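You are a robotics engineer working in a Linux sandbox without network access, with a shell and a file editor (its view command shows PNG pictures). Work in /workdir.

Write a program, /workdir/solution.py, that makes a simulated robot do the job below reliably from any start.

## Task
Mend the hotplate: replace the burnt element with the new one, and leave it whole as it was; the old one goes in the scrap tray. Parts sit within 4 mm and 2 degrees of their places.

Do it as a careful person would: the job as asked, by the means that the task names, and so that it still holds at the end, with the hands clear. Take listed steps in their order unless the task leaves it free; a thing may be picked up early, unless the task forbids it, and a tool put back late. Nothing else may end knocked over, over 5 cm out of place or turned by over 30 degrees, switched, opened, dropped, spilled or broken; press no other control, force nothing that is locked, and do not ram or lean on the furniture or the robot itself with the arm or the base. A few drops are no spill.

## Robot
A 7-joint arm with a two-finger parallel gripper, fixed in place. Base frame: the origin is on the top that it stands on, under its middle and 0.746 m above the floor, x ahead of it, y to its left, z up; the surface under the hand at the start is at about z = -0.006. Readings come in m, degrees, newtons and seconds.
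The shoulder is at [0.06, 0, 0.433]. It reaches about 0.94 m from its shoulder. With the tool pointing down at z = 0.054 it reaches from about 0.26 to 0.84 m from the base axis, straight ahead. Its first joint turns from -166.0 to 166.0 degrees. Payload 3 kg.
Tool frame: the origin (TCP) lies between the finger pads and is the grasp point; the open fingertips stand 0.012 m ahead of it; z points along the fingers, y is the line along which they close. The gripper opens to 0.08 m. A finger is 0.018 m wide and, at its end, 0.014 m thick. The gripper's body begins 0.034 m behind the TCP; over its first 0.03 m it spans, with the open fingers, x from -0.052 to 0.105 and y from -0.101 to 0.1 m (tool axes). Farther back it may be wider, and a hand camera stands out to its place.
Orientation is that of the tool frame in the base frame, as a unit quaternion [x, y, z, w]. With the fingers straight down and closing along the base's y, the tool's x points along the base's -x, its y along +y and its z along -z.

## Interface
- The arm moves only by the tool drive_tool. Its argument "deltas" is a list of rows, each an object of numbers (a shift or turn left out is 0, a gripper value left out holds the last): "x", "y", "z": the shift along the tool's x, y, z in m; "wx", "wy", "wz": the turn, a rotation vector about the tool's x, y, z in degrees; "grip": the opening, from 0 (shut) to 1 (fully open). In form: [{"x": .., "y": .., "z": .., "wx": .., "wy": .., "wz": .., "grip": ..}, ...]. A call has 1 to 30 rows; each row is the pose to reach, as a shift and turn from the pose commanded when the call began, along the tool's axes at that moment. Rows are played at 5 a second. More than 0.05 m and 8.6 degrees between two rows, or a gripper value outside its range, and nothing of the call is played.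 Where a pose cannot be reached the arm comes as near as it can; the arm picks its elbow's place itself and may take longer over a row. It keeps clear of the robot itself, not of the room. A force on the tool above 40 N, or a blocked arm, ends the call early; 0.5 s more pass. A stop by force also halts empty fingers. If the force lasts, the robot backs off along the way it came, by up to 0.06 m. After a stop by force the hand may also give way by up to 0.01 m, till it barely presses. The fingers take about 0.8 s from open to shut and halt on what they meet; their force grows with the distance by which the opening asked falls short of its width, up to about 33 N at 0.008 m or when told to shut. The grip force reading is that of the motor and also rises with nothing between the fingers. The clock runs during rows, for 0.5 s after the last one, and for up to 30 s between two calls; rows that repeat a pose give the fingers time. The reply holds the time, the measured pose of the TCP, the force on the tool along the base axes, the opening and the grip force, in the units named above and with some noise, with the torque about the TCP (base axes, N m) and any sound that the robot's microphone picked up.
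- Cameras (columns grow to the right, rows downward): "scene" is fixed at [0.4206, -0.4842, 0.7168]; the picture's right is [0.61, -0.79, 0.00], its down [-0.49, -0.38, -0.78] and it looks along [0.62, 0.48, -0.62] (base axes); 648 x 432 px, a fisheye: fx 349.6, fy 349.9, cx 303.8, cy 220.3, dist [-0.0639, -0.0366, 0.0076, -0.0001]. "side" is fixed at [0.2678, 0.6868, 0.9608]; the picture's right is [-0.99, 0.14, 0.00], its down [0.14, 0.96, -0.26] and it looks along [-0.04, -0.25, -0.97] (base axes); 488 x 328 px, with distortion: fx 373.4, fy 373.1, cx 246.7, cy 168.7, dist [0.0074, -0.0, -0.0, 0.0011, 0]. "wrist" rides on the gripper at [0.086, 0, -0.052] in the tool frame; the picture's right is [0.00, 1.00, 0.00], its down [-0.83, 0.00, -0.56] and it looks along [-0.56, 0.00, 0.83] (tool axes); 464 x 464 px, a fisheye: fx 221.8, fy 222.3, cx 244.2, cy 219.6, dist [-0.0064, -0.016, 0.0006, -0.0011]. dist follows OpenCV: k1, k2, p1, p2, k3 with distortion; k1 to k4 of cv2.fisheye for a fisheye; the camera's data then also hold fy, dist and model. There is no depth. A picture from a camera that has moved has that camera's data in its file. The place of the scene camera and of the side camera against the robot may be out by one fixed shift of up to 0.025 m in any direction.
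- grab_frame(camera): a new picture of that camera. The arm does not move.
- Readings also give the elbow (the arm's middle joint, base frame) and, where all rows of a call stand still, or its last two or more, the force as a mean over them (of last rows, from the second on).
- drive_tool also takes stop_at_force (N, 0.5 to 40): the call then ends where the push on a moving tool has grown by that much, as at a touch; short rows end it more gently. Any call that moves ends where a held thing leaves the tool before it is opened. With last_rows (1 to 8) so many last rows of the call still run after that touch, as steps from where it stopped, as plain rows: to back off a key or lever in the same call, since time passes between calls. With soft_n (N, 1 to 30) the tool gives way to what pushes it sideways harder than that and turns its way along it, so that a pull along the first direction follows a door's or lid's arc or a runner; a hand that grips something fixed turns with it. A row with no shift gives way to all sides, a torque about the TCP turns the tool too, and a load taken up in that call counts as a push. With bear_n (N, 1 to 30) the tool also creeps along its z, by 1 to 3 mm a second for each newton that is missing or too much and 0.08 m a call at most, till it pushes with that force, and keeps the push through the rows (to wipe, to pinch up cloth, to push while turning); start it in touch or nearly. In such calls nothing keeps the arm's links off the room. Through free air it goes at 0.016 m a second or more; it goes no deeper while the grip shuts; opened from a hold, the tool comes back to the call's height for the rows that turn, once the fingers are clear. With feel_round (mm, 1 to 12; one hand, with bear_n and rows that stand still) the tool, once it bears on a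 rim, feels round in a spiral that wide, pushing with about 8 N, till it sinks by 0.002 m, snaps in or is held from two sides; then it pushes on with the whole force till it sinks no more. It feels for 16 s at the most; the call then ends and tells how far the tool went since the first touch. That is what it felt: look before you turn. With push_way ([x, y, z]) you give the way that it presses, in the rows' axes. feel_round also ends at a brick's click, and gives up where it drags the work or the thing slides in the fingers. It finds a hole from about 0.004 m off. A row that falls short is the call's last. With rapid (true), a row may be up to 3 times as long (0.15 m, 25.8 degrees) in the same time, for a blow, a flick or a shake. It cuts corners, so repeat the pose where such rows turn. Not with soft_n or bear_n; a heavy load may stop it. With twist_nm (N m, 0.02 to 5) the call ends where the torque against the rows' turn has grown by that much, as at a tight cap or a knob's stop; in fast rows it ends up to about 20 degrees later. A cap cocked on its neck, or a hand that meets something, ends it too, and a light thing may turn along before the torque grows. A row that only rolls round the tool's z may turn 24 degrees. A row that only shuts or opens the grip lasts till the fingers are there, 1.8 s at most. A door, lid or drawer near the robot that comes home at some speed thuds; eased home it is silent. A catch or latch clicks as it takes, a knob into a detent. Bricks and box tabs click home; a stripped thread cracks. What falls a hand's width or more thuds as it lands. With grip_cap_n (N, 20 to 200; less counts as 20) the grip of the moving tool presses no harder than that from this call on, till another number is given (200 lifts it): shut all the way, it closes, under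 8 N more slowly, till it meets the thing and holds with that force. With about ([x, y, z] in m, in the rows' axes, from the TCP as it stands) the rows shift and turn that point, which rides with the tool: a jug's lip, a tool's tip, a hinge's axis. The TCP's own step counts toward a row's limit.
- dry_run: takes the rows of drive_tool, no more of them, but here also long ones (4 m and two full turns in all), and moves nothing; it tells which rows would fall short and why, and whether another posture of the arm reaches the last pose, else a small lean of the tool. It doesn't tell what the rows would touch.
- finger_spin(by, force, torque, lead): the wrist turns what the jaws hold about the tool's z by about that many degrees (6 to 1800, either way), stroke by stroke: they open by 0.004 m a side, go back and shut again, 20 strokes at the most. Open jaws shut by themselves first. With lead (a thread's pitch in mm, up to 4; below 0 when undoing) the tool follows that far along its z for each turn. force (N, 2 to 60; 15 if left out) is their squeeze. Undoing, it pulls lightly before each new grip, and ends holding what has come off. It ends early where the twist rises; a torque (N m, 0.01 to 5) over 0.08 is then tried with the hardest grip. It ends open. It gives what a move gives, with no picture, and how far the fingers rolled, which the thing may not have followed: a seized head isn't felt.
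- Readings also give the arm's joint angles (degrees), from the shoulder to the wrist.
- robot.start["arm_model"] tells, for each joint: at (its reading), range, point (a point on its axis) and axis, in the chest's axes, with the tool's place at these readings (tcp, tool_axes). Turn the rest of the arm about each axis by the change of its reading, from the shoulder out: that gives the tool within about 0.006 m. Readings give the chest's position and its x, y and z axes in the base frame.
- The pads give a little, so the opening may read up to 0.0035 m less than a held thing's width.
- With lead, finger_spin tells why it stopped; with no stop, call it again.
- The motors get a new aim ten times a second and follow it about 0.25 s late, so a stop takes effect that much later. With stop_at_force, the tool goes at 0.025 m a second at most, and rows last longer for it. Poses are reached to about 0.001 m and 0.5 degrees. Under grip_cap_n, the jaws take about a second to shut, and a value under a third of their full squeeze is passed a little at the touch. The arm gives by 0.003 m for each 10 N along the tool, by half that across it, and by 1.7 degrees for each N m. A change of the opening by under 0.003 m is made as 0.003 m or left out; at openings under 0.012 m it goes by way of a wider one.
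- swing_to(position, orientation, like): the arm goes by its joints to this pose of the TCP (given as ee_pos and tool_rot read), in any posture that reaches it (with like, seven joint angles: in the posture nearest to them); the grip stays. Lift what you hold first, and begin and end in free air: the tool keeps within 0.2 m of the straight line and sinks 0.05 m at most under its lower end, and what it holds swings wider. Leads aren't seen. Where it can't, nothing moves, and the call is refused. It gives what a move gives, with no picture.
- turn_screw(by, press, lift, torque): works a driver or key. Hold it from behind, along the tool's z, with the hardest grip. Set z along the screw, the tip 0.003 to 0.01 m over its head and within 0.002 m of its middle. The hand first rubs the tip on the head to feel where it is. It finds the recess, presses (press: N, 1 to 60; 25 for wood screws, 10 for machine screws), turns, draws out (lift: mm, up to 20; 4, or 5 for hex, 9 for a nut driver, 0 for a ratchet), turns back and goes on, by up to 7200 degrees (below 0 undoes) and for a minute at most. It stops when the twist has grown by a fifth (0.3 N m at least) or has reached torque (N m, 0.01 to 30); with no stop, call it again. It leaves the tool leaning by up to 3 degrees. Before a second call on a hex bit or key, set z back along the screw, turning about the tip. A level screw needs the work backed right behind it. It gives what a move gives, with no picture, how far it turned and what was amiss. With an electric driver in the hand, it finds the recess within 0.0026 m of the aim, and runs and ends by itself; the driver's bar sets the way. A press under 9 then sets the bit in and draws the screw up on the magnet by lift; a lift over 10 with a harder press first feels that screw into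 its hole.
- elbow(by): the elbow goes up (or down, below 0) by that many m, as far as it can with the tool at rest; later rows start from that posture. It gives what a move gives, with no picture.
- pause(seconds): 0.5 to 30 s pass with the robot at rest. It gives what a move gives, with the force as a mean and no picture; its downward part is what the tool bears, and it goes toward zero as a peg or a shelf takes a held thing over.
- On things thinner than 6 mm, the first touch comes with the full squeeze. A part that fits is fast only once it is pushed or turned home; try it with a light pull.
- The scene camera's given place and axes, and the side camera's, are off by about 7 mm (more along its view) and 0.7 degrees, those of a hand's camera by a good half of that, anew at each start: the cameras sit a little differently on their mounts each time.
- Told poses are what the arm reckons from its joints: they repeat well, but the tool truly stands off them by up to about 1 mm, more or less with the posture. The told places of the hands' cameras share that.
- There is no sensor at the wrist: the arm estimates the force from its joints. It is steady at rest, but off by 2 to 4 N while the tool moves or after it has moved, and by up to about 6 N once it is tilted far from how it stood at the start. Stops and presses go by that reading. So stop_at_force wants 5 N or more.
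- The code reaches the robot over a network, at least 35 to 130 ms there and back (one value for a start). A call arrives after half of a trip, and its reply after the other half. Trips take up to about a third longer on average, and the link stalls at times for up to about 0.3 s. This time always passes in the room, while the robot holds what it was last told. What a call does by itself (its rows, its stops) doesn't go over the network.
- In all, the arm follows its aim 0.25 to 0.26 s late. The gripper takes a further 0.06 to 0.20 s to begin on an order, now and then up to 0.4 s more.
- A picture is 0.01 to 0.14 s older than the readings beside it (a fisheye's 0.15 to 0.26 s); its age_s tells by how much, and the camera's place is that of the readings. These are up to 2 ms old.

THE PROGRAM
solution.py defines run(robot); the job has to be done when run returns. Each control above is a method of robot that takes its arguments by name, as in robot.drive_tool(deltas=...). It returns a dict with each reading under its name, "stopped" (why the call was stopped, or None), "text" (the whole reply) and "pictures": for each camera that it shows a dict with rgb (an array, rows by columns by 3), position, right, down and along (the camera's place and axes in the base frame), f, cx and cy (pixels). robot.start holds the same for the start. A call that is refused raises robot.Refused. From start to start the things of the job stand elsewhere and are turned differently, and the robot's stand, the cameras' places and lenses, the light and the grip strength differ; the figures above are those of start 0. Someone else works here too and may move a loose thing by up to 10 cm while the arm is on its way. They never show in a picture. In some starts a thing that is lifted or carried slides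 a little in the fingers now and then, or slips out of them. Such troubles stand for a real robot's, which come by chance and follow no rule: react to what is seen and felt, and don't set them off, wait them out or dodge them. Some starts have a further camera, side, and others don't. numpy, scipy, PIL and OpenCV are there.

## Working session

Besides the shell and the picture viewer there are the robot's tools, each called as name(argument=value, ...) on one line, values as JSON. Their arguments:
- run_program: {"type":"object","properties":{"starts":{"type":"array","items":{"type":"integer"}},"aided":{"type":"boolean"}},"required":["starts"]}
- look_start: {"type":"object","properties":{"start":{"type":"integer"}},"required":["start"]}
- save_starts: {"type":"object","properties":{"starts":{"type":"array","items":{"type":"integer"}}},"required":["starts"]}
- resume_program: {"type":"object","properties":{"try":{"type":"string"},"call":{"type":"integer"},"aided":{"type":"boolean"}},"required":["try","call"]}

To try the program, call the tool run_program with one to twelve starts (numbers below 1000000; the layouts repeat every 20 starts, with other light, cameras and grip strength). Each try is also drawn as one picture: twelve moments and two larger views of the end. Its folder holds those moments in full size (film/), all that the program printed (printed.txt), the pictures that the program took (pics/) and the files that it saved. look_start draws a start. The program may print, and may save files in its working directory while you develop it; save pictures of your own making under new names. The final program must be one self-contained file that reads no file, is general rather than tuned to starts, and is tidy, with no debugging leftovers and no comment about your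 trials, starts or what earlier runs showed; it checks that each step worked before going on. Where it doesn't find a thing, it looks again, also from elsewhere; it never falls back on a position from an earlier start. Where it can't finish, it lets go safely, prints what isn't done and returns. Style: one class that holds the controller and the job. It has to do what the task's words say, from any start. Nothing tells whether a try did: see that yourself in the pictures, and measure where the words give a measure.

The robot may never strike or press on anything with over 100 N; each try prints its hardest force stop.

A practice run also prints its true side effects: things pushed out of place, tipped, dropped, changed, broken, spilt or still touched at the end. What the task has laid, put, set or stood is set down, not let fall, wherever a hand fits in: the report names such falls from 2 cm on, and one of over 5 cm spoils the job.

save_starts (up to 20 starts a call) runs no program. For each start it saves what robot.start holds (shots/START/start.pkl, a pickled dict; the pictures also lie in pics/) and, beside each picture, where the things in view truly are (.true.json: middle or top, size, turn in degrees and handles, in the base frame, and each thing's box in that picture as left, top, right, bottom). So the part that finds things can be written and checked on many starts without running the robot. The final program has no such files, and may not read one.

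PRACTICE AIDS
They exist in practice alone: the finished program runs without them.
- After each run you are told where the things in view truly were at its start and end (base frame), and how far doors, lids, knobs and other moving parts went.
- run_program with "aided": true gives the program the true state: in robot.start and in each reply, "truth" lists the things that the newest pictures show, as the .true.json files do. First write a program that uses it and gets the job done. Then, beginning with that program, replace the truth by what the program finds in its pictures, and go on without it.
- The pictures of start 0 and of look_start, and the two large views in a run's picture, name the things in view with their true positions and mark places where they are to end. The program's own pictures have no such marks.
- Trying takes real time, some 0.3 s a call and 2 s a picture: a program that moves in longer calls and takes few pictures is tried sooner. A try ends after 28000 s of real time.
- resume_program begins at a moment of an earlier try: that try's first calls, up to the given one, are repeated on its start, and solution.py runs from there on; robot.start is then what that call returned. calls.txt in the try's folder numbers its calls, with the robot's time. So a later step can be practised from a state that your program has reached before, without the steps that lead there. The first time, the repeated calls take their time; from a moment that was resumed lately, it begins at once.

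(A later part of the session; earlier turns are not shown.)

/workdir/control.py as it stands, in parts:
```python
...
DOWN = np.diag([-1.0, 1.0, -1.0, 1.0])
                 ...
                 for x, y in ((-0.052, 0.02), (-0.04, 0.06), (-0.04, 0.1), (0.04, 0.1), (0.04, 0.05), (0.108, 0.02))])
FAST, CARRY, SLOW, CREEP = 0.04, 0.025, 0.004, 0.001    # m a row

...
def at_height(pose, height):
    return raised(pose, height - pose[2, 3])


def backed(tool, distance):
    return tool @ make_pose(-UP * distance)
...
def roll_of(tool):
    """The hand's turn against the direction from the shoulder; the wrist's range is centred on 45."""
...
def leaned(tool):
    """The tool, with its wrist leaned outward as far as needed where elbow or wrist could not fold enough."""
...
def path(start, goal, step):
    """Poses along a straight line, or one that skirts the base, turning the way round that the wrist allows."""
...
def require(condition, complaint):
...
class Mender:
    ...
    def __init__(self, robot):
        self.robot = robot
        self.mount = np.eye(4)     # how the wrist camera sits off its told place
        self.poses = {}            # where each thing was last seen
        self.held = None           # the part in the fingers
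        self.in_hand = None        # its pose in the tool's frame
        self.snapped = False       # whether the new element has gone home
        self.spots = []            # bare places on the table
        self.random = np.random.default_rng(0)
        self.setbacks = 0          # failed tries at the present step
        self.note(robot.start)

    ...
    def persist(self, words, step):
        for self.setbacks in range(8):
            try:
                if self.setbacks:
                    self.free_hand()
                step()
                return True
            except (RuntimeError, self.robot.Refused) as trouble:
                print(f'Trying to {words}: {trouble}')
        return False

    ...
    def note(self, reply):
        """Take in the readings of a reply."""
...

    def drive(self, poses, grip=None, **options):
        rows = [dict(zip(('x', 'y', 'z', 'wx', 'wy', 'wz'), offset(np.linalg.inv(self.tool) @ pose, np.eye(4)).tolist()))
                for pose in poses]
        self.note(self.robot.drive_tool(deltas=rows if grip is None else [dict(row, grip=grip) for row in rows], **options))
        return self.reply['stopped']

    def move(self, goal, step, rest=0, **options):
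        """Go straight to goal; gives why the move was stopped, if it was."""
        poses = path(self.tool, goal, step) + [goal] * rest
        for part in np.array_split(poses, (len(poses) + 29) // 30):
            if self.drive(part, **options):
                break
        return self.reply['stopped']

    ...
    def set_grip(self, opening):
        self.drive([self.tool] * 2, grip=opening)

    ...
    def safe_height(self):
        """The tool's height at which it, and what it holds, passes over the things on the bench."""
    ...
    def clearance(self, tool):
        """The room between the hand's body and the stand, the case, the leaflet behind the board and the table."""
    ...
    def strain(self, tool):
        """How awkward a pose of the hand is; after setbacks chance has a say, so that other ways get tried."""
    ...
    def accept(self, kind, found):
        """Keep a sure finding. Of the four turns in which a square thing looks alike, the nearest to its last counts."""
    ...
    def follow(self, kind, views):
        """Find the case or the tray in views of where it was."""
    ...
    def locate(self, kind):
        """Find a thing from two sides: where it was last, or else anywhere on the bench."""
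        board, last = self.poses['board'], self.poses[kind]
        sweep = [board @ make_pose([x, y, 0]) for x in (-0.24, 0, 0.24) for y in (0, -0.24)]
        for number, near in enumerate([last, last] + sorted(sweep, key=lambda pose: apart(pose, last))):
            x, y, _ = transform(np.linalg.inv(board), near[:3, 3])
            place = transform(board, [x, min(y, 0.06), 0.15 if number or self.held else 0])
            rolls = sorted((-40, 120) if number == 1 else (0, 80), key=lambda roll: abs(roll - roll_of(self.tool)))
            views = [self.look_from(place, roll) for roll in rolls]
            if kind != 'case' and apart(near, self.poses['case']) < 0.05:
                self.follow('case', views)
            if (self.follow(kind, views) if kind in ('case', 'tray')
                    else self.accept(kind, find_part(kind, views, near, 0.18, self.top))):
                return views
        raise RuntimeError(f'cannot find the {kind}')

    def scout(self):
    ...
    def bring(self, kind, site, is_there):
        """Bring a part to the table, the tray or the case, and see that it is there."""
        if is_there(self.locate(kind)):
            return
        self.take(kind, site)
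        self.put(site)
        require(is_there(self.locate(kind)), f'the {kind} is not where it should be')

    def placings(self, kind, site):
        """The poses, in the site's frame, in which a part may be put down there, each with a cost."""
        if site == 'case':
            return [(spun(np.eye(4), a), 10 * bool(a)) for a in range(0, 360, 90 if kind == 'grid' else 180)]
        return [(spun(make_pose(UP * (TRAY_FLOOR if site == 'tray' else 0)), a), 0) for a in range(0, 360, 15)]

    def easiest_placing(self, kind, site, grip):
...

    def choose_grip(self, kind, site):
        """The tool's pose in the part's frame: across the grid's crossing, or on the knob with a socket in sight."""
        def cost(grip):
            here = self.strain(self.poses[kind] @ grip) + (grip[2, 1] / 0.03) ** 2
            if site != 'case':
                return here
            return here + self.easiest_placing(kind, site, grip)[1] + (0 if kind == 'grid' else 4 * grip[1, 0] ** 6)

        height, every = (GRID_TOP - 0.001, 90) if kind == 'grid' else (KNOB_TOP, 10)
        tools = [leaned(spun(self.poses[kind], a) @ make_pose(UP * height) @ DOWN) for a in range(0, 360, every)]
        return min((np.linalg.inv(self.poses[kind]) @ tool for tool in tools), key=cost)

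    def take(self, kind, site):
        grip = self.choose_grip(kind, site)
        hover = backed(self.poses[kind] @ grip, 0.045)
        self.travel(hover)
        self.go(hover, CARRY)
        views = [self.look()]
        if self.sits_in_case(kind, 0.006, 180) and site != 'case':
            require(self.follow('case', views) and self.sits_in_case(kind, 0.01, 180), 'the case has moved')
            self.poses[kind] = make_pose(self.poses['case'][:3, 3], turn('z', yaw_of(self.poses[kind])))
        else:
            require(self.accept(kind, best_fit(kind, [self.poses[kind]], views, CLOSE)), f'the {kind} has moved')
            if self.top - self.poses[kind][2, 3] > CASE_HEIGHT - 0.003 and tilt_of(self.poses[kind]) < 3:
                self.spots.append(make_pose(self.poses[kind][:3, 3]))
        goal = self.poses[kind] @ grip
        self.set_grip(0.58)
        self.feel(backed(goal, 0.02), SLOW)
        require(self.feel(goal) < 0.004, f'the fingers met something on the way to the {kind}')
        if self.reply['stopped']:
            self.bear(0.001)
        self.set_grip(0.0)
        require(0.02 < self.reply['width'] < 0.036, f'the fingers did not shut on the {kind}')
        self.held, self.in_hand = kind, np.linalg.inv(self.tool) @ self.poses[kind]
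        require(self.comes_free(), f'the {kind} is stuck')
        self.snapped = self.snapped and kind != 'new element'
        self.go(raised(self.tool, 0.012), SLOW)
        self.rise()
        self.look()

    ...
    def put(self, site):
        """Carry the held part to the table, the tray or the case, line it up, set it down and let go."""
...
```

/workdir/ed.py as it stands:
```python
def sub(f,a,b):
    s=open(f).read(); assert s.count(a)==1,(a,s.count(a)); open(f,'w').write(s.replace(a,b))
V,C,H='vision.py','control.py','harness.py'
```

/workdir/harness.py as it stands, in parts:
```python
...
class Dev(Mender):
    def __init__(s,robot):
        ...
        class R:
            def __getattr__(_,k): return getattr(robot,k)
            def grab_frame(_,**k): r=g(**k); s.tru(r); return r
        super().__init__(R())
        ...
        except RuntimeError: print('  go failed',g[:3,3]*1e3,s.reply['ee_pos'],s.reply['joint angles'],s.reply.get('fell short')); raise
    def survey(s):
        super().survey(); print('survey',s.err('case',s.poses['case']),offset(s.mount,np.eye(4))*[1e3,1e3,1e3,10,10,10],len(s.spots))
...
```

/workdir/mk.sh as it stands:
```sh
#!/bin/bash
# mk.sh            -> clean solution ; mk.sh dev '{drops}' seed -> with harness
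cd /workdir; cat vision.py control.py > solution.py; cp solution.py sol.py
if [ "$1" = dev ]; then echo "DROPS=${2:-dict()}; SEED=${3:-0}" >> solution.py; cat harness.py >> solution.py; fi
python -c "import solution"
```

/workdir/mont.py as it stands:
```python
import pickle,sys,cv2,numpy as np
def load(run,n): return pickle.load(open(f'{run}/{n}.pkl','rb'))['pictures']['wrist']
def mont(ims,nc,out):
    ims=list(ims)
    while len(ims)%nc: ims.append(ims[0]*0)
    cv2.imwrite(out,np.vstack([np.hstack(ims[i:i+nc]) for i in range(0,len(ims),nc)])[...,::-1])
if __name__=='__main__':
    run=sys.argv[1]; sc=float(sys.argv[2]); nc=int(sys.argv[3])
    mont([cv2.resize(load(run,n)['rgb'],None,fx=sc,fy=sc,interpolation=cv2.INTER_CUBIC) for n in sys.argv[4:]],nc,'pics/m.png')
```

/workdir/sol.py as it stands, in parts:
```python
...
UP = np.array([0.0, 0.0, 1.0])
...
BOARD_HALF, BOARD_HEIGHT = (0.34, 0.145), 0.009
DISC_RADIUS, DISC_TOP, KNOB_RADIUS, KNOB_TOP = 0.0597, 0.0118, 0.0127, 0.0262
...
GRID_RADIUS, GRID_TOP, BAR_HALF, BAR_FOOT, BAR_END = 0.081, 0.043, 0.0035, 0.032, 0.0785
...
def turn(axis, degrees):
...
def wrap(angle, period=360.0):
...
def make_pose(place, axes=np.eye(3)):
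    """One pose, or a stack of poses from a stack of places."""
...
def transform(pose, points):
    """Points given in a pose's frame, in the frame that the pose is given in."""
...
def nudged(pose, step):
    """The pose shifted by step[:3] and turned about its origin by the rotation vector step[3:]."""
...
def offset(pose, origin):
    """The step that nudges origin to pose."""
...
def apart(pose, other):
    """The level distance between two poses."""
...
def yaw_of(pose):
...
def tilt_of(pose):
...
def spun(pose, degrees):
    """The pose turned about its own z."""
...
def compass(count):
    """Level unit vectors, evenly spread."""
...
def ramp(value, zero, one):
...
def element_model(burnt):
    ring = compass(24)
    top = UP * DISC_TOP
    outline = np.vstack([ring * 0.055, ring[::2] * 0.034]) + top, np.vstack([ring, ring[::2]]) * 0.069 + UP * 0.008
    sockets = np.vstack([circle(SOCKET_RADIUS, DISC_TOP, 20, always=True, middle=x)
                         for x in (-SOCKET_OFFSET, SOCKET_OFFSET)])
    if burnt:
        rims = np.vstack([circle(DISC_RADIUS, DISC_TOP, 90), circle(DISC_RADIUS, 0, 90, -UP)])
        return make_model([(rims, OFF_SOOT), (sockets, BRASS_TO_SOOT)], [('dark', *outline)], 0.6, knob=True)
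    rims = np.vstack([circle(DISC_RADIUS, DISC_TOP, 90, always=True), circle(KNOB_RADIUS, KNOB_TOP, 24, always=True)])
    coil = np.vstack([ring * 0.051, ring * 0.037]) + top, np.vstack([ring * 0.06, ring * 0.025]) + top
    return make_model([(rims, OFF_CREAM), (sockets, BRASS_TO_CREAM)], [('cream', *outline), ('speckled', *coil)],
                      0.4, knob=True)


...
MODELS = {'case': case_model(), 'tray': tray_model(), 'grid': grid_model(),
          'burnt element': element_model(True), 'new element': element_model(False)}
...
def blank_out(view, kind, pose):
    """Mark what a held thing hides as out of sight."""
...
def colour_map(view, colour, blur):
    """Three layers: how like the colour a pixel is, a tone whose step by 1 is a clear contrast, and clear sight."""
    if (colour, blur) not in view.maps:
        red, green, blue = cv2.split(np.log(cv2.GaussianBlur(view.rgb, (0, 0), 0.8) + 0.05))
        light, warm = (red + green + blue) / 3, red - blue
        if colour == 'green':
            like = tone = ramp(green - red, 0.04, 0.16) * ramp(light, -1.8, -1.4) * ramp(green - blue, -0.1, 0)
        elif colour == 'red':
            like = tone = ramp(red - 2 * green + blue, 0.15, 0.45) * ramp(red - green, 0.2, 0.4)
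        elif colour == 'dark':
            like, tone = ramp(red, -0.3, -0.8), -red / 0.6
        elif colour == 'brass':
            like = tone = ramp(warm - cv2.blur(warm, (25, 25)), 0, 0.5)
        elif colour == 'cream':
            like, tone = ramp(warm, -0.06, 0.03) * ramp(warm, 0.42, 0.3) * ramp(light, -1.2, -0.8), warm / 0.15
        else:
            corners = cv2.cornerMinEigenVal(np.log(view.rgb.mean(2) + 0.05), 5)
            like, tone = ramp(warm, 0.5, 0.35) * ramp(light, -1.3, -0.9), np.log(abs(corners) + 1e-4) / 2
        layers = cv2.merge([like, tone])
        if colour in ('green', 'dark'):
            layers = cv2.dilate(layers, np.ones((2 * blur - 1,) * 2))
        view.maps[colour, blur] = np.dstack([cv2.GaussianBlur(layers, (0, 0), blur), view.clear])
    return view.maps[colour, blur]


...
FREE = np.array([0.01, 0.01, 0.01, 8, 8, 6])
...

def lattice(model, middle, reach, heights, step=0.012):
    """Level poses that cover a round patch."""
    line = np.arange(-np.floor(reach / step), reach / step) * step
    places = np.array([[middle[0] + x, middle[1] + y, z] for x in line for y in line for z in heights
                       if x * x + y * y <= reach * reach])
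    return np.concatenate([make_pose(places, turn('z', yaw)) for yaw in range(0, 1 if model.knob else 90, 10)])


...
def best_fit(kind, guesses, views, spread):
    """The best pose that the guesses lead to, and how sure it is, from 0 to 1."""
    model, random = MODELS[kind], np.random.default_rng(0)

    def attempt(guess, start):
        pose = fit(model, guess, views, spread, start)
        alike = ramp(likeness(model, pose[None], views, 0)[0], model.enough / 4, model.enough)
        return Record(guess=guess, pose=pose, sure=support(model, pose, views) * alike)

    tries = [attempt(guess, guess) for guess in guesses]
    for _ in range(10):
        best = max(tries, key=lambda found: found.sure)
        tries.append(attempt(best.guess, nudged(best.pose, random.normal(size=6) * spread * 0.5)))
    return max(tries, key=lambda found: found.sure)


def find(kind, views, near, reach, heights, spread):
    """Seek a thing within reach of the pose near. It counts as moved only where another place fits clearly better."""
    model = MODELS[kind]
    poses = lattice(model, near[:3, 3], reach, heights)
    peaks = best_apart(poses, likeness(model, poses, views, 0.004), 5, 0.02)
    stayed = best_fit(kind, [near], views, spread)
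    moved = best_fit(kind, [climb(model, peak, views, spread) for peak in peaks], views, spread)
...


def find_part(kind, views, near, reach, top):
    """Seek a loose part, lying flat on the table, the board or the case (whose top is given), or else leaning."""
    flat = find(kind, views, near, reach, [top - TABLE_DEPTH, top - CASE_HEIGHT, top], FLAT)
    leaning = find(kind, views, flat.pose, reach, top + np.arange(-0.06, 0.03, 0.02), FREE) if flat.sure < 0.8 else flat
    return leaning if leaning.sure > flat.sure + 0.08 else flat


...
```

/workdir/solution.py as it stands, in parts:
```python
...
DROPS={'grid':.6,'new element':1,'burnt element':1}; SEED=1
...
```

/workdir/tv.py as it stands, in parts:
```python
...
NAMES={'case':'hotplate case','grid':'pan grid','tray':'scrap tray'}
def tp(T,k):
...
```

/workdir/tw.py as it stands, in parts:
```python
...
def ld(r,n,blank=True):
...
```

View /workdir/pics/m.png

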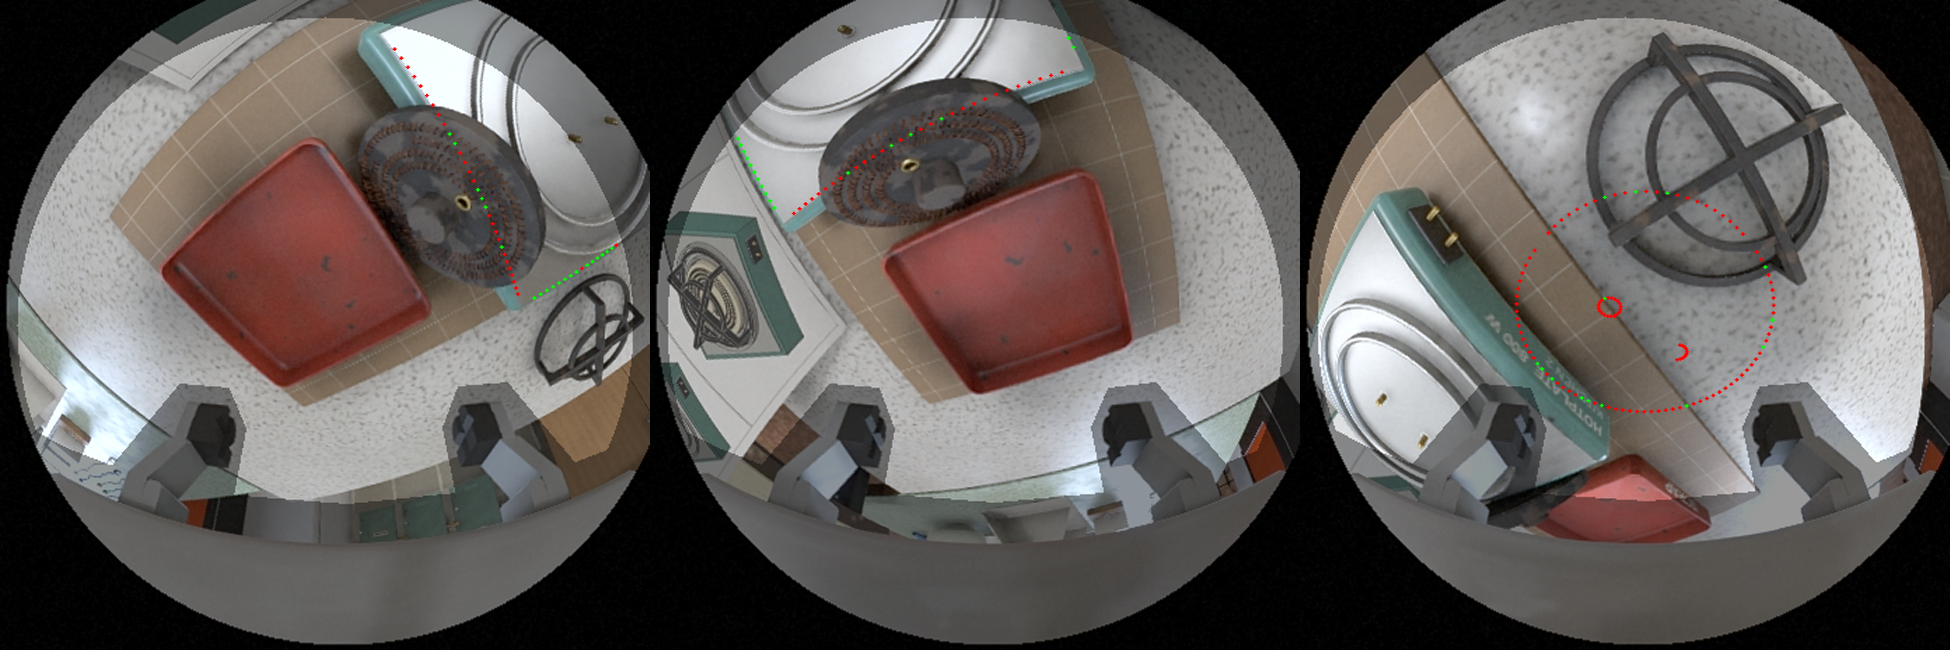

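```bash
cd /workdir && python - <<'EOF'
from tw import *
last=None
for n in range(1,80):
    f=f'runs/018_start25/v{n}.pkl'
    if not os.path.exists(f): break
    d=pickle.load(open(f,'rb')); l=d['T'].get('hotplate leaflet',{}); l=(l.get('centre'),l.get('yaw'))
    if n>25: print(n,l if l!=last else '',transform(np.linalg.inv(d['poses']['board']),d['tool'][:3,3])*100,round(roll_of(d['tool'])),end=' | ')
    last=l
EOF
grep -c . runs/018_start25/calls.txt; grep 'STOP\|UNTW' runs/018_start25/log.txt | cut -c1-150 | tail -5
```

```text
26  [-18.9  -0.7  11. ] 80 | 27  [-18.9  -0.7  11. ] 0 | 28  [ -4.4 -16.3   5.9] -19 | 29  [ -3.5 -17.5  11. ] 0 | 30  [ -3.6 -17.4  11. ] 80 | 31  [ -3.6 -17.5  15. ] 120 | 32  [ -3.6 -17.5  15. ] -40 | 33  [ -0. -24.  15.] 0 | 34  [ -0. -24.  15.] 80 | 35  [  2.3 -25.6   6.7] 60 | 36  [  2.3 -25.5  11. ] 80 | 37  [  2.3 -25.6  11. ] 0 | 38  [  2.4 -25.6  15. ] -40 | 39  [  2.3 -25.5  15. ] 120 | 40  [ -0. -24.  15.] 80 | 41  [ -0.  -24.   14.9] 0 | 42  [  2.3 -25.6   6.7] 30 | 43  [  2.3 -25.6  11. ] 0 | 44  [  2.3 -25.6  11. ] 80 | 45  [  2.3 -25.6  15. ] 120 | 46  [  2.3 -25.6  15. ] -40 | 47  [  0.  -23.9  15. ] 0 | 48  [ -0. -24.  15.] 80 | 49  [  2.3 -25.6   6.7] -39 | 50  [  2.3 -25.5  10.9] 0 | 51  [  2.3 -25.5  11. ] 80 | 52  [  2.4 -25.5  15. ] 120 | 53  [  2.3 -25.5  15. ] -40 | 54  [  0. -24.  15.] 0 | 55  [ -0. -24.  15.] 80 | 56  [ 11.8 -21.6  15. ] 80 | 57  [ 11.7 -21.6  14.9] 0 | 58  [ 0.1  0.1 15. ] 0 | 59  [ 0. -0. 15.] 79 | 60  [-24.  -24.1  15. ] 80 | 61  [-24. -24.  15.] 0 | 62  [24.  0. 15.] 0 | 63  [24.   0.1 15. ] 80 | 64  [-7.6  0.4  9.9] 28 | 65  [-6.5  0.9 10.9] 0 | 66  [-6.4  0.8 11. ] 80 | 67 ([0.314, -0.65, 0.123], 157.0) [-14.9  23.8   3.6] -51 | 68  [-14.6   6.   10.9] 0 | 69  [-14.5   6.   10.9] 80 | 70  [-14.7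   6.   15. ] 120 | 71  [-14.5   6.   15. ] -39 | 72  [-10.7  26.9   7.9] -43 | 287
  UNTWIST [-91.5, 15.7, 40.3, 140.0, -20.3, 29.5, -25.6] [-45.4, 11.7, -3.2, 140.5, 2.0, 28.1, -41.3] None
  STOP 138.5 stopped in row 20: the force on the tool changed by as much as was asked; t [0.445, -0.1125, 0.0309]
  UNTWIST [-71.9, 1.4, 44.6, 147.3, -1.8, 31.5, -119.0] [-43.5, 0.9, 16.4, 147.3, -0.4, 31.5, -120.0] None
  UNTWIST [-50.1, 34.4, 36.6, 104.7, -25.9, 49.8, -63.9] [-22.2, 28.6, 5.4, 105.6, -3.2, 46.3, -77.8] None
  UNTWIST [-44.3, -23.5, -36.4, 169.8, -26.3, 32.2, 17.6] [-72.1, -20.1, -1.9, 170.8, -0.8, 29.3, 0.2] None
```

```bash
cd /workdir && python - <<'EOF'
from tw import *
o=[]
for r in sorted(glob.glob('runs/01[678]*')):
    T=pickle.load(open(f'{r}/v8.pkl','rb'))['T']; c=np.linalg.inv(tp(T,'case')); l=T['hotplate leaflet']
    o.append([*transform(c,l['centre'])[:2],*l['size']])
    prev=None;n=0
    for line in open(f'{r}/log.txt'):
        if line.startswith('look'): n=int(line.split()[1])
        if 'has moved' in line and ('new' in line or 'the grid has' in line) and 'case' not in line:
            k='new element' if 'new' in line else 'grid'
            a,b=(c@tp(pickle.load(open(f'{r}/v{i}.pkl','rb'))['T'],k) for i in (n-1,n)); print(r[5:],k[:3],a[:3,3]*100,b[:3,3]*100,round(wrap(yaw_of(b)-yaw_of(a))))
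print(np.min(o,0)*100,np.max(o,0)*100)
EOF
```

```text
016_start15 gri [-20.9 -26.1  -6.7] [-13.1 -31.5  -6.7] 0
016_start19 new [19.7 -7.  -5.8] [24.1 -1.  -5.8] 0
017_start16 gri [  0.  -26.   -6.7] [ -4.9 -27.6  -6.7] 0
017_start2 gri [  3.1 -25.9  -6.7] [ -3.9 -26.5  -6.7] 0
017_start3 gri [ -0.1 -25.9  -6.7] [  6.9 -28.3  -6.7] 1
017_start6 new [27.4  5.5 -5.8] [20.4  3.2 -5.8] -5
018_start20 new [22.9  2.5 -5.8] [22.9 -7.1 -5.8] -2
018_start20 gri [  0.2 -15.6  -2.9] [  0.2 -15.6  -2.9] 0
018_start22 gri [  3.2 -26.   -6.7] [ -2.  -28.4  -6.7] -1
018_start26 new [27.4  5.5 -5.8] [18.3  6.4 -5.8] -3
018_start28 gri [  5.8 -26.1  -6.7] [ 11.6 -29.1  -6.7] 1
018_start29 gri [ -0.3 -26.   -6.7] [ -7.9 -30.5  -6.7] 0
018_start30 new [19.1 -7.  -5.8] [24.9  0.7 -5.8] -4
[-3.9 25.4 42.  19.3 26.5] [ 6.8 26.7 42.  19.3 26.5]
```

```bash
cd /workdir && python - <<'EOF'
from ed import *
sub(V,'''def lattice(model, middle, reach, heights, step=0.012):
    """Level poses that cover a round patch."""''','''def lattice(model, middle, reach, heights, tilts, step=0.012):
    """Poses that cover a round patch: level ones, and for an element also those with the given tilts."""''')
sub(V,'''    return np.concatenate([make_pose(places, turn('z', yaw)) for yaw in range(0, 1 if model.knob else 90, 10)])
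''','''    turns = [0 * UP] + [tilt * way for tilt in tilts for way in compass(8)] if model.knob else np.c_[0:90:10] * UP
    return np.concatenate([make_pose(places, axes) for axes in Rotation.from_rotvec(turns, degrees=True).as_matrix()])
''')
sub(V,"def find(kind, views, near, reach, heights, spread):","def find(kind, views, near, reach, heights, spread, tilts=()):")
sub(V,"reach, heights)\n","reach, heights, tilts)\n")
sub(V,"0.004), 5, 0.02)","0.004), 8 if tilts else 5, 0.02)")
sub(V,'''    leaning = find(kind, views, flat.pose, reach, top + np.arange(-0.06, 0.03, 0.02), FREE) if flat.sure < 0.8 else flat
''','''    if flat.sure > 0.8:
        return flat
    leaning = max(best_fit(kind, [flat.pose], views, FREE),
                  find(kind, views, near, reach, top + np.arange(-0.05, 0.02, 0.02), FREE, (20, 45)),
                  key=lambda found: found.sure)
''')
EOF
cat > t10.py <<'EOF'
from tw import *
import re
cases=[]
for r in sorted(sum((glob.glob(f'runs/{a}*') for a in sys.argv[2:]),[])):
    n=0;pend=None
    for line in open(f'{r}/log.txt'):
        if line.startswith('look'): n=int(line.split()[1])
        m=re.search(r': the (.*) slipped',line)
        if m: cases.append((r,n+1,m[1]))
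for r,n,k in cases[int(sys.argv[1])::2]:
    vs=[ld(r,n),ld(r,n+1)]; P=vs[0].poses; T=vs[1].T[NAMES.get(k,k)]
    if k!='grid':
        for v in vs: blank_out(v,'grid',P['grid'])
    t=time.time(); f=find_part(k,vs,P[k],.18,P['case'][2,3]); e=(transform(f.pose,UP*(.0215 if k=='grid' else .0135))-T['centre'])*1e3
    if np.linalg.norm(e)>3 or f.sure<.55 or abs(tilt_of(f.pose)-T['tilt'])>2.5: print(r[5:],n,k,round(f.sure,2),e,round(tilt_of(f.pose)),T['tilt'],round(time.time()-t,1))
print(len(cases))
EOF
./mk.sh; export OMP_NUM_THREADS=1; python t10.py 0 017 018 & python t10.py 1 017 018; wait
```

```text
018_start21 20 burnt element 0.37 [-0.3  0.5 -0.1] 21 21 2.1
018_start25 13 grid 0.27 [ -3.9 -17.1 -25.2] 0 29 2.5
018_start30 13 grid 0.34 [-0.1  2.8 -0.4] 21 31 2.2
49
017_start13 19 burnt element 0.6 [ 0.7 -3.   2.1] 0 0 2.5
018_start22 20 burnt element 0.63 [-0.3 -0.5  2.7] 6 0 2.1
018_start23 23 burnt element 0.6 [-1.5  3.9  1.6] 5 0 2.2
018_start25 26 burnt element 0.54 [0.3 0.  0.2] 56 54 2.4
018_start27 54 grid 0.14 [ 3.8  1.3 28.1] 0 32 2.2
018_start30 24 burnt element 0.33 [-14.7 -10.5  20.7] 25 18 2.1
49
```

```bash
cd /workdir && python - <<'EOF'
from ed import *
sub(V,'''level ones, and for an element also those with the given tilts."""''','''level ones, and those with the given tilts to all sides."""''')
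sub(V,'''    turns = [0 * UP] + [tilt * way for tilt in tilts for way in compass(8)] if model.knob else np.c_[0:90:10] * UP
    return np.concatenate([make_pose(places, axes) for axes in Rotation.from_rotvec(turns, degrees=True).as_matrix()])
''','''    leans = Rotation.from_rotvec([0 * UP] + [tilt * way for tilt in tilts for way in compass(10)], degrees=True)
    return np.concatenate([make_pose(places, lean @ turn('z', yaw))
                           for lean in leans.as_matrix() for yaw in range(0, 1 if model.knob else 90, 10)])
''')
sub(V,'''    leaning = max(best_fit(kind, [flat.pose], views, FREE),
                  find(kind, views, near, reach, top + np.arange(-0.05, 0.02, 0.02), FREE, (20, 45)),
                  key=lambda found: found.sure)
''','''    heights, tilts = top + np.arange(-0.05, 0.02, 0.02), (20, 45) if MODELS[kind].knob else (28,)
    leaning = max(best_fit(kind, [flat.pose], views, FREE), find(kind, views, near, 0.8 * reach, heights, FREE, tilts),
                  key=lambda found: found.sure)
''')
EOF
./mk.sh; export OMP_NUM_THREADS=1; python t10.py 0 017 018 & python t10.py 1 017 018; wait;  python tw.py 018_21:20:c 018_30:24:c 018_30:25:c
```

```text
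018_start21 20 burnt element 0.52 [0.1 0.3 0.1] 22 21 2.0
49
017_start13 19 burnt element 0.6 [ 0.7 -3.   2.1] 0 0 2.1
018_start20 49 grid 0.4 [-5.9  4.8 -4.9] 20 31 4.1
018_start22 20 burnt element 0.63 [-0.3 -0.5  2.7] 6 0 2.2
018_start23 23 burnt element 0.6 [-1.5  3.9  1.6] 5 0 2.3
018_start25 26 burnt element 0.54 [0.3 0.1 0.3] 56 54 2.0
018_start27 54 grid 0.23 [ -2.6 -69.3  -3.1] 24 32 4.6
018_start30 24 burnt element 0.33 [-14.6 -10.5  20.8] 26 18 2.1
49
```

View /workdir/pics/m.png

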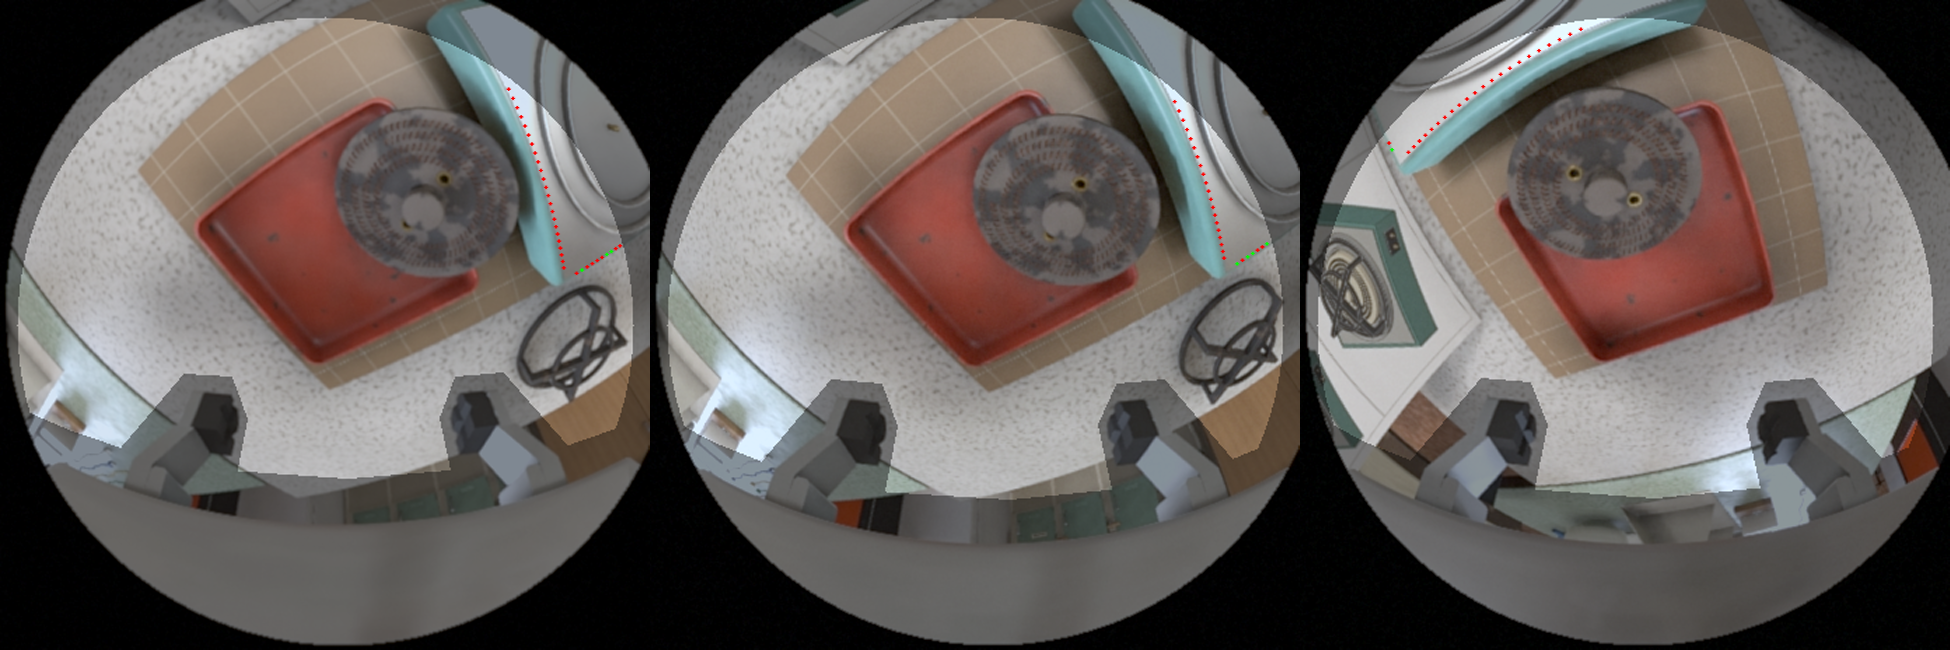

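```bash
cd /workdir && python - <<'EOF'
from ed import *
sub(V,"[('dark', *outline)]","[('soot', *outline)]")
sub(V,'''        elif colour == 'brass':''','''        elif colour == 'soot':
            like, tone = ramp(light, -0.1, -0.5) * ramp(warm, 0.5, 0.3), -(red + warm) / 0.6
        elif colour == 'brass':''')
# locate
sub(C,'''        """Find a thing from two sides: where it was last, or else anywhere on the bench."""
''','''        """Find a thing from two sides: where it was last, or else anywhere on the bench. Gives the views."""
''')
sub(C,'''            if (self.follow(kind, views) if kind in ('case', 'tray')
                    else self.accept(kind, find_part(kind, views, near, 0.18, self.top))):
                return views
        raise RuntimeError(f'cannot find the {kind}')
''','''            if self.follow(kind, views) if kind in ('case', 'tray') else self.spot_part(kind, views, near, number < 1):
                return views
        raise RuntimeError(f'cannot find the {kind}')

    def spot_part(self, kind, views, near, wary):
        """Find a part in the views. Neither the parked grid nor the leaflet's drawings may pass for it."""
        if kind != 'grid' and apart(near, self.poses['grid']) > 0.12:
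            for view in views:
                blank_out(view, 'grid', self.poses['grid'])
        found = find_part(kind, views, near, 0.18, self.top)
        doubtful = wary and found.sure < 0.5 and np.linalg.norm(offset(found.pose, self.poses[kind])[:3]) > 0.01
        behind = transform(np.linalg.inv(self.poses['board']), found.pose[:3, 3])[1] > BOARD_HALF[1]
        on_grid = kind != 'grid' and apart(found.pose, self.poses['grid']) < GRID_RADIUS and found.sure < 0.6
        return not (doubtful or behind or on_grid) and self.accept(kind, found)
''')
sub(C,'''        if is_there(self.locate(kind)):
            return
        self.take(kind, site)
        self.put(site)
''','''        if is_there(self.locate(kind)) and (kind not in self.fallen or kind == 'new element'):
            return
        self.take(kind, site)
        self.put(site)
''')
sub(C,'''and see that it is there."""''','''and see that it is there.

        A part that fell is set down anew wherever it landed, unless it has snapped home.
        """''')
sub(C,'''                self.held = None
                raise''','''                self.held = None
                self.fallen.add(kind)
                raise''')
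sub(C,'''        self.held = None
        self.set_grip(0.55)''','''        self.fallen.discard(self.held)
        self.held = None
        self.set_grip(0.55)''')
sub(C,'''        self.spots = []  ''','''        self.fallen = set()        # parts that have slipped out and not been set down since
        self.spots = []  ''')
s=open(C).read()
a=s.index("    def choose_grip"); b=s.index("    def take(")
s=s[:a]+'''    def choose_grip(self, kind, site):
        """The tool's pose in the part's frame: across the grid's crossing, or on the knob with a socket in sight.

        The hand may lean on the knob, where that gives it room or spares the wrist.
        """
        part = self.poses[kind]

        def cost(grip):
            leaning = (tilt_of(grip @ DOWN) / 18) ** 2 + (tilt_of(part @ grip @ DOWN) / 20) ** 2
            here = self.strain(part @ grip) + leaning + (grip[2, 1] / 0.03) ** 2
            if site == 'table':
                return here
            hidden_socket = 4 * grip[1, 0] ** 6 if kind == 'new element' else 0
            return here + self.easiest_placing(kind, site, grip)[1] + hidden_socket

        height, every, leans = (GRID_TOP - 0.001, 90, [0]) if kind == 'grid' else (KNOB_TOP, 10, range(-30, 31, 10))
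        tools = [leaned(spun(part, angle) @ make_pose(UP * height, turn('y', lean)) @ DOWN)
                 for angle in range(0, 360, every) for lean in leans]
        grips = sorted((np.linalg.inv(part) @ tool for tool in tools if self.clearance(tool) > 0), key=cost)
        require(grips, f'the hand has no room at the {kind}')
        return next((grip for grip in grips[:30] if self.can_approach(part @ grip)), grips[0])

    def can_approach(self, goal):
        hover = backed(goal, HOVER)
        stops = [self.tool, at_height(hover, max(hover[2, 3], self.safe_height())), hover, goal]
        legs = [path(start, end, FAST) for start, end in zip(stops, stops[1:])]
        poses = [pose for leg in legs for pose in leg[::-(len(leg) // 10 + 1)][::-1]]
        return 'row' not in str(self.robot.dry_run(deltas=self.rows(poses)).get('would fall short'))

'''+s[b:]
open(C,'w').write(s)
sub(C,"@ grip, 0.045)","@ grip, HOVER)")
sub(C,"FAST, CARRY,","HOVER = 0.045\nFAST, CARRY,")
sub(C,'''    def drive(self, poses, grip=None, **options):
        rows = [dict(zip(('x', 'y', 'z', 'wx', 'wy', 'wz'), offset(np.linalg.inv(self.tool) @ pose, np.eye(4)).tolist()))
                for pose in poses]
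        self.note(self.robot.drive_tool(deltas=rows if grip is None else [dict(row, grip=grip) for row in rows], **options))
        return self.reply['stopped']
''','''    def rows(self, poses):
        steps = (offset(np.linalg.inv(self.tool) @ pose, np.eye(4)).tolist() for pose in poses)
        return [dict(zip(('x', 'y', 'z', 'wx', 'wy', 'wz'), step)) for step in steps]
''')
sub(C,'''            if self.drive(part, **options):
''','''            self.note(self.robot.drive_tool(deltas=self.rows(part), **options))
            if self.reply['stopped']:
''')
sub(C,"self.drive([self.tool] * 2, grip=opening)","self.note(self.robot.drive_tool(deltas=[{'grip': opening}] * 2))")
sub(H,"    def survey(s):","""    def can_approach(s,g):
        ok=super().can_approach(g); print('  approach',ok,round(roll_of(g)),round(tilt_of(g@DOWN)),_D[0][:90]); return ok
    def choose_grip(s,k,site):
        t=__import__('time').time(); g=super().choose_grip(k,site); print('  grip lean',round(tilt_of(g@DOWN)),round(__import__('time').time()-t,1),'s'); return g
    def survey(s):""")
sub(H,"            def grab_frame","            def dry_run(_,**k): r=robot.dry_run(**k); _D[0]=r['text']; return r\n            def grab_frame")
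sub(H,"_L=[0];","_L=[0]; _D=[0];")
EOF
./mk.sh; export OMP_NUM_THREADS=1; python t10.py 0 017 018 & python t10.py 1 017 018; wait; ./mk.sh dev "{'grid':.6,'new element':1,'burnt element':1}" 1
```

```text
49
017_start13 19 burnt element 0.6 [ 0.7 -3.   2.1] 0 0 2.0
018_start20 49 grid 0.4 [-5.9  4.8 -4.9] 20 31 4.3
018_start22 20 burnt element 0.63 [-0.3 -0.5  2.7] 6 0 2.2
018_start23 23 burnt element 0.51 [1.  0.4 0.4] 0 0 2.4
018_start25 26 burnt element 0.47 [-28.3  -3.1   0.2] 49 54 2.0
018_start27 54 grid 0.23 [ -2.6 -69.3  -3.1] 24 32 5.0
49
```

run_program(starts=[18,25,28,29], aided=true)

```text
start 18: the program ran to its end; ended at 589 s after 356 calls; force stops 0; side effects: none; picture: runs/019_start18/film.png
truly, at the start (base frame, m): pan grid middle [0.499, 0.119, 0.085], turned -137.0 degrees; new element middle [0.34, -0.109, 0.019], turned 102.0 degrees; burnt element middle [0.499, 0.119, 0.077], turned -137.0 degrees; hotplate scrap top [0.663, 0.287, 0.009], turned -137.0 degrees; hotplate case middle [0.495, 0.123, 0.04], turned -137.0 degrees; brown board middle [0.496, 0.122, 0.001], turned -137.0 degrees; scrap tray middle [0.663, 0.287, 0.019], turned -137.0 degrees; hotplate leaflet middle [0.674, -0.067, 0.129], turned -137.0 degrees
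truly, at the end (base frame, m): pan grid middle [0.5, 0.118, 0.085], turned -137.0 degrees; new element middle [0.499, 0.119, 0.077], turned -137.0 degrees; burnt element middle [0.664, 0.288, 0.023], turned 178.0 degrees; hotplate scrap top [0.663, 0.287, 0.009], turned -137.0 degrees; hotplate case middle [0.495, 0.123, 0.04], turned -137.0 degrees; brown board middle [0.496, 0.122, 0.001], turned -137.0 degrees; hotplate leaflet middle [0.674, -0.067, 0.129], turned -137.0 degrees; scrap tray middle [0.663, 0.287, 0.019], turned -137.0 degrees
Trying to take the grid off: the grid slipped out of the fingers x2
FORCED DROP grid 1 11 x1
Trying to take the grid off: the grid slipped out of the fingers x1
FORCED DROP burnt element 1 9 x1
Trying to put the burnt element in the tray: the burnt element slipped out of the fingers x1
FORCED DROP new element 1 22 x1
Trying to fit the new element: the new element slipped out of the fingers x2
Trying to put the grid back: the grid slipped out of the fingers x1
The hotplate is mended. x1

start 25: the program ran to its end; ended at 446 s after 262 calls; force stops 0; side effects: none; picture: runs/019_start25/film.png
truly, at the start (base frame, m): pan grid middle [0.383, -0.364, 0.079], turned 166.0 degrees; new element middle [0.103, -0.285, 0.013], turned -102.0 degrees; burnt element middle [0.383, -0.364, 0.071], turned 166.0 degrees; hotplate scrap top [0.613, -0.413, 0.003], turned 166.0 degrees; hotplate leaflet middle [0.32, -0.611, 0.123], turned 166.0 degrees; hotplate case middle [0.384, -0.359, 0.034], turned 166.0 degrees; brown board middle [0.384, -0.36, -0.005], turned 166.0 degrees
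truly, at the end (base frame, m): pan grid middle [0.383, -0.364, 0.079], turned 166.0 degrees; new element middle [0.383, -0.364, 0.071], turned 165.0 degrees; burnt element middle [0.612, -0.413, 0.017], turned -150.0 degrees; hotplate scrap top [0.613, -0.413, 0.003], turned 166.0 degrees; hotplate case middle [0.384, -0.359, 0.034], turned 166.0 degrees; brown board middle [0.384, -0.36, -0.005], turned 166.0 degrees; hotplate leaflet middle [0.32, -0.611, 0.123], turned 166.0 degrees; scrap tray middle [0.613, -0.413, 0.013], turned 166.0 degrees
FORCED DROP grid 8 11 x1
Trying to take the grid off: the grid slipped out of the fingers x1
FORCED DROP burnt element 5 10 x1
Trying to put the burnt element in the tray: the burnt element slipped out of the fingers x1
FORCED DROP new element 2 17 x1
Trying to fit the new element: the new element slipped out of the fingers x1
The hotplate is mended. x1

start 28: the program ran to its end; ended at 439 s after 266 calls; force stops 0; side effects: none; picture: runs/019_start28/film.png
truly, at the start (base frame, m): pan grid middle [0.243, 0.457, 0.083], turned -88.0 degrees; new element middle [0.326, 0.235, 0.017], turned -97.0 degrees; burnt element middle [0.243, 0.457, 0.075], turned -88.0 degrees; hotplate scrap top [0.227, 0.691, 0.007], turned -88.0 degrees; hotplate case middle [0.238, 0.456, 0.038], turned -88.0 degrees; brown board middle [0.238, 0.456, -0.001], turned -88.0 degrees; scrap tray middle [0.227, 0.691, 0.017], turned -88.0 degrees; hotplate leaflet middle [0.505, 0.446, 0.127], turned -89.0 degrees
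truly, at the end (base frame, m): pan grid middle [0.242, 0.456, 0.083], turned -89.0 degrees; new element middle [0.243, 0.457, 0.075], turned -88.0 degrees; burnt element middle [0.227, 0.692, 0.021], turned -43.0 degrees; hotplate scrap top [0.227, 0.692, 0.007], turned -88.0 degrees; hotplate case middle [0.237, 0.456, 0.038], turned -88.0 degrees; brown board middle [0.238, 0.457, -0.001], turned -88.0 degrees; hotplate leaflet middle [0.505, 0.446, 0.127], turned -89.0 degrees; scrap tray middle [0.227, 0.692, 0.017], turned -88.0 degrees
FORCED DROP grid 3 11 x1
Trying to take the grid off: the grid slipped out of the fingers x1
FORCED DROP burnt element 5 10 x1
Trying to put the burnt element in the tray: the burnt element slipped out of the fingers x1
FORCED DROP new element 1 10 x1
Trying to fit the new element: the new element slipped out of the fingers x1
The hotplate is mended. x1

start 29: the program ran to its end; ended at 445 s after 264 calls; force stops 0; side effects: none; picture: runs/019_start29/film.png
truly, at the start (base frame, m): pan grid middle [0.444, 0.25, 0.086], turned 6.0 degrees; new element middle [0.731, 0.329, 0.02], turned -161.0 degrees; burnt element middle [0.444, 0.25, 0.078], turned 6.0 degrees; hotplate scrap top [0.211, 0.217, 0.01], turned 6.0 degrees; gherkin middle [0.293, 0.717, 0.165], turned 136.0 degrees; gherkin middle [0.322, 0.712, 0.166], turned 176.0 degrees; open gherkin jar middle [0.311, 0.729, 0.176], turned 96.0 degrees; gherkin middle [0.299, 0.746, 0.163], turned 96.0 degrees; gherkin middle [0.328, 0.741, 0.168], turned -144.0 degrees; hotplate leaflet middle [0.41, 0.508, 0.13], turned 4.0 degrees; scrap tray middle [0.211, 0.217, 0.02], turned 6.0 degrees; tin lid middle [0.359, 0.854, 0.121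], turned 96.0 degrees; hotplate case middle [0.444, 0.244, 0.041], turned 6.0 degrees
truly, at the end (base frame, m): pan grid middle [0.444, 0.249, 0.086], turned 6.0 degrees; new element middle [0.444, 0.25, 0.078], turned 6.0 degrees; burnt element middle [0.211, 0.218, 0.024], turned 80.0 degrees; hotplate scrap top [0.211, 0.217, 0.01], turned 6.0 degrees; hotplate case middle [0.444, 0.245, 0.041], turned 6.0 degrees; brown board middle [0.444, 0.245, 0.002], turned 6.0 degrees; hotplate leaflet middle [0.41, 0.508, 0.13], turned 4.0 degrees; scrap tray middle [0.211, 0.217, 0.02], turned 6.0 degrees
FORCED DROP grid 9 11 x1
Trying to take the grid off: the grid slipped out of the fingers x1
FORCED DROP burnt element 17 21 x1
Trying to put the burnt element in the tray: the burnt element slipped out of the fingers x1
FORCED DROP new element 4 30 x1
Trying to fit the new element: the new element slipped out of the fingers x1
The hotplate is mended. x1
```

```bash
cd /workdir && python st.py 019 | cut -c1-140; grep -h 'approach False\|lean [1-9]' runs/019*/log.txt | head -12; grep -h 'grip lean' runs/019*/log.txt | awk '{print $4}' | sort -n | tail -1; python - <<'EOF'
from ed import *
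sub(V,"[('soot', *outline)]","[('soot', *outline), ('dark', *outline)]")
sub(V,'''    for _ in range(10):
        best = max(tries, key=lambda found: found.sure)
''','''    for _ in range(8 + 3 * len(guesses)):
        best = max(tries, key=lambda found: found.sure)
''')
sub(C,"(kind not in self.fallen or kind == 'new element')","(kind not in self.fallen or kind == 'new element' or site == 'table')")
sub(C,"A part that fell is set down anew wherever it landed, unless it has snapped home.","A part that fell into its final place is set down anew, unless it has snapped home.")
sub(C,"range(8):","range(10):")
EOF
./mk.sh; export OMP_NUM_THREADS=1; python t10.py 0 017 018 019 & python t10.py 1 017 018 019; wait
```

```text
019_start18 41 accept new element True 0.89 err [0.4 0.8 0.9] yaw 2.7 tilt 0.0/0
019_start25 32 accept new element True 0.91 err [ 0.6  0.3 -0.3] yaw -3.0 tilt 0.0/0
019_start25 36 accept new element True 0.91 err [ 0.2  0.7 -0.1] yaw 2.1 tilt 0.0/0
019_start29 17 look 17 t 106.4 roll 42 j35 -5 6 grid err [ 2.4  0.8 -0.9] yaw 0.4 tilt 0.2/0 sure 0.78
019_start29 33 accept new element True 0.84 err [ 0.8 -0.2  0. ] yaw 4.4 tilt 0.6/0
019_start29 37 accept new element True 0.84 err [ 0.8  0.8 -0.5] yaw 3.0 tilt 0.0/0
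case                 46 mean [ 0.87 -0.04  0.26 -0.42 -0.06  0.02] sd [0.11 0.89 0.46 0.77 0.33 0.04]
grid                 32 mean [ 0.75  0.21  0.36 -0.39 -0.01  2.39] sd [0.11 0.93 0.56 0.69 0.36 6.38]
held grid            25 mean [ 0.71  0.28  0.58 -0.72 -0.    0.12] sd [0.05 0.87 0.68 0.58 0.37 0.36]
burnt element        16 mean [ 0.8  -0.35  0.33 -0.36 -0.33  4.65] sd [0.13 0.88 0.87 0.63 1.71 7.8 ]
held burnt element   15 mean [ 0.82  0.32  0.77 -0.38 -0.03  0.23] sd [0.08 0.99 0.52 0.55 1.83 0.58]
tray                 12 mean [ 0.8  -0.2   0.61  0.15 -0.27  0.03] sd [0.11 1.   0.6  0.57 0.28 0.04]
new element          22 mean [ 0.9   0.18  0.25 -0.25  0.57  0.19] sd [0.06 0.89 0.62 0.64 1.54 0.19]
held new element     18 mean [ 0.87  0.22  0.16 -0.24  0.27  0.14] sd [0.06 0.75 0.48 0.47 0.78 0.59]
snaps [-0.5, 21.9, 24.1, 21.9, 20.1]
  grip lean 10 0.8 s
  grip lean 10 3.0 s
  grip lean 9 0.8 s
  grip lean 10 3.7 s
  grip lean 10 1.2 s
6.9
65
017_start13 19 burnt element 0.6 [ 0.7 -3.   2.2] 0 0 3.0
018_start23 23 burnt element 0.6 [-1.5  3.9  1.6] 5 0 3.1
018_start25 26 burnt element 0.52 [ 0.3 -0.   0.2] 56 54 3.0
018_start27 54 grid 0.24 [ -4.5 -69.9  -1.9] 25 32 4.6
018_start30 24 burnt element 0.29 [  0.9   2.5 -28.2] 0 18 3.0
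019_start25 24 burnt element 0.31 [ -2.9   0.9 -21.4] 0 19 3.0
65
```

```bash
cd /workdir && python - <<'EOF'
from ed import *
sub(V,"[('soot', *outline), ('dark', *outline)]","[('soot', *outline)]")
sub(C,"(KNOB_TOP, 10, range","(KNOB_TOP, 15, range")
sub(C,"range(0, 360, 15)]","range(0, 360, 20)]")
sub(H,"    def survey(s):","""    def placings(s,k,site):
        b=DROPS.get('bias') if (k,site)==('new element','case') else None
        return [(p if b is None else nudged(p,np.array(b,float)),c) for p,c in super().placings(k,site)]
    def survey(s):""")
EOF
./mk.sh; export OMP_NUM_THREADS=1; python t10.py 0 017 018 019 & python t10.py 1 017 018 019; wait; ./mk.sh dev "{'bias':[.001,.001,0,0,0,4]}"
```

```text
65
017_start13 19 burnt element 0.6 [ 0.7 -3.   2.1] 0 0 2.6
018_start23 23 burnt element 0.6 [-1.5  4.   1.5] 5 0 2.4
018_start25 26 burnt element 0.41 [-30.    2.7  -1.4] 47 54 2.5
018_start27 54 grid 0.24 [ -4.5 -69.9  -1.9] 25 32 4.5
65
```

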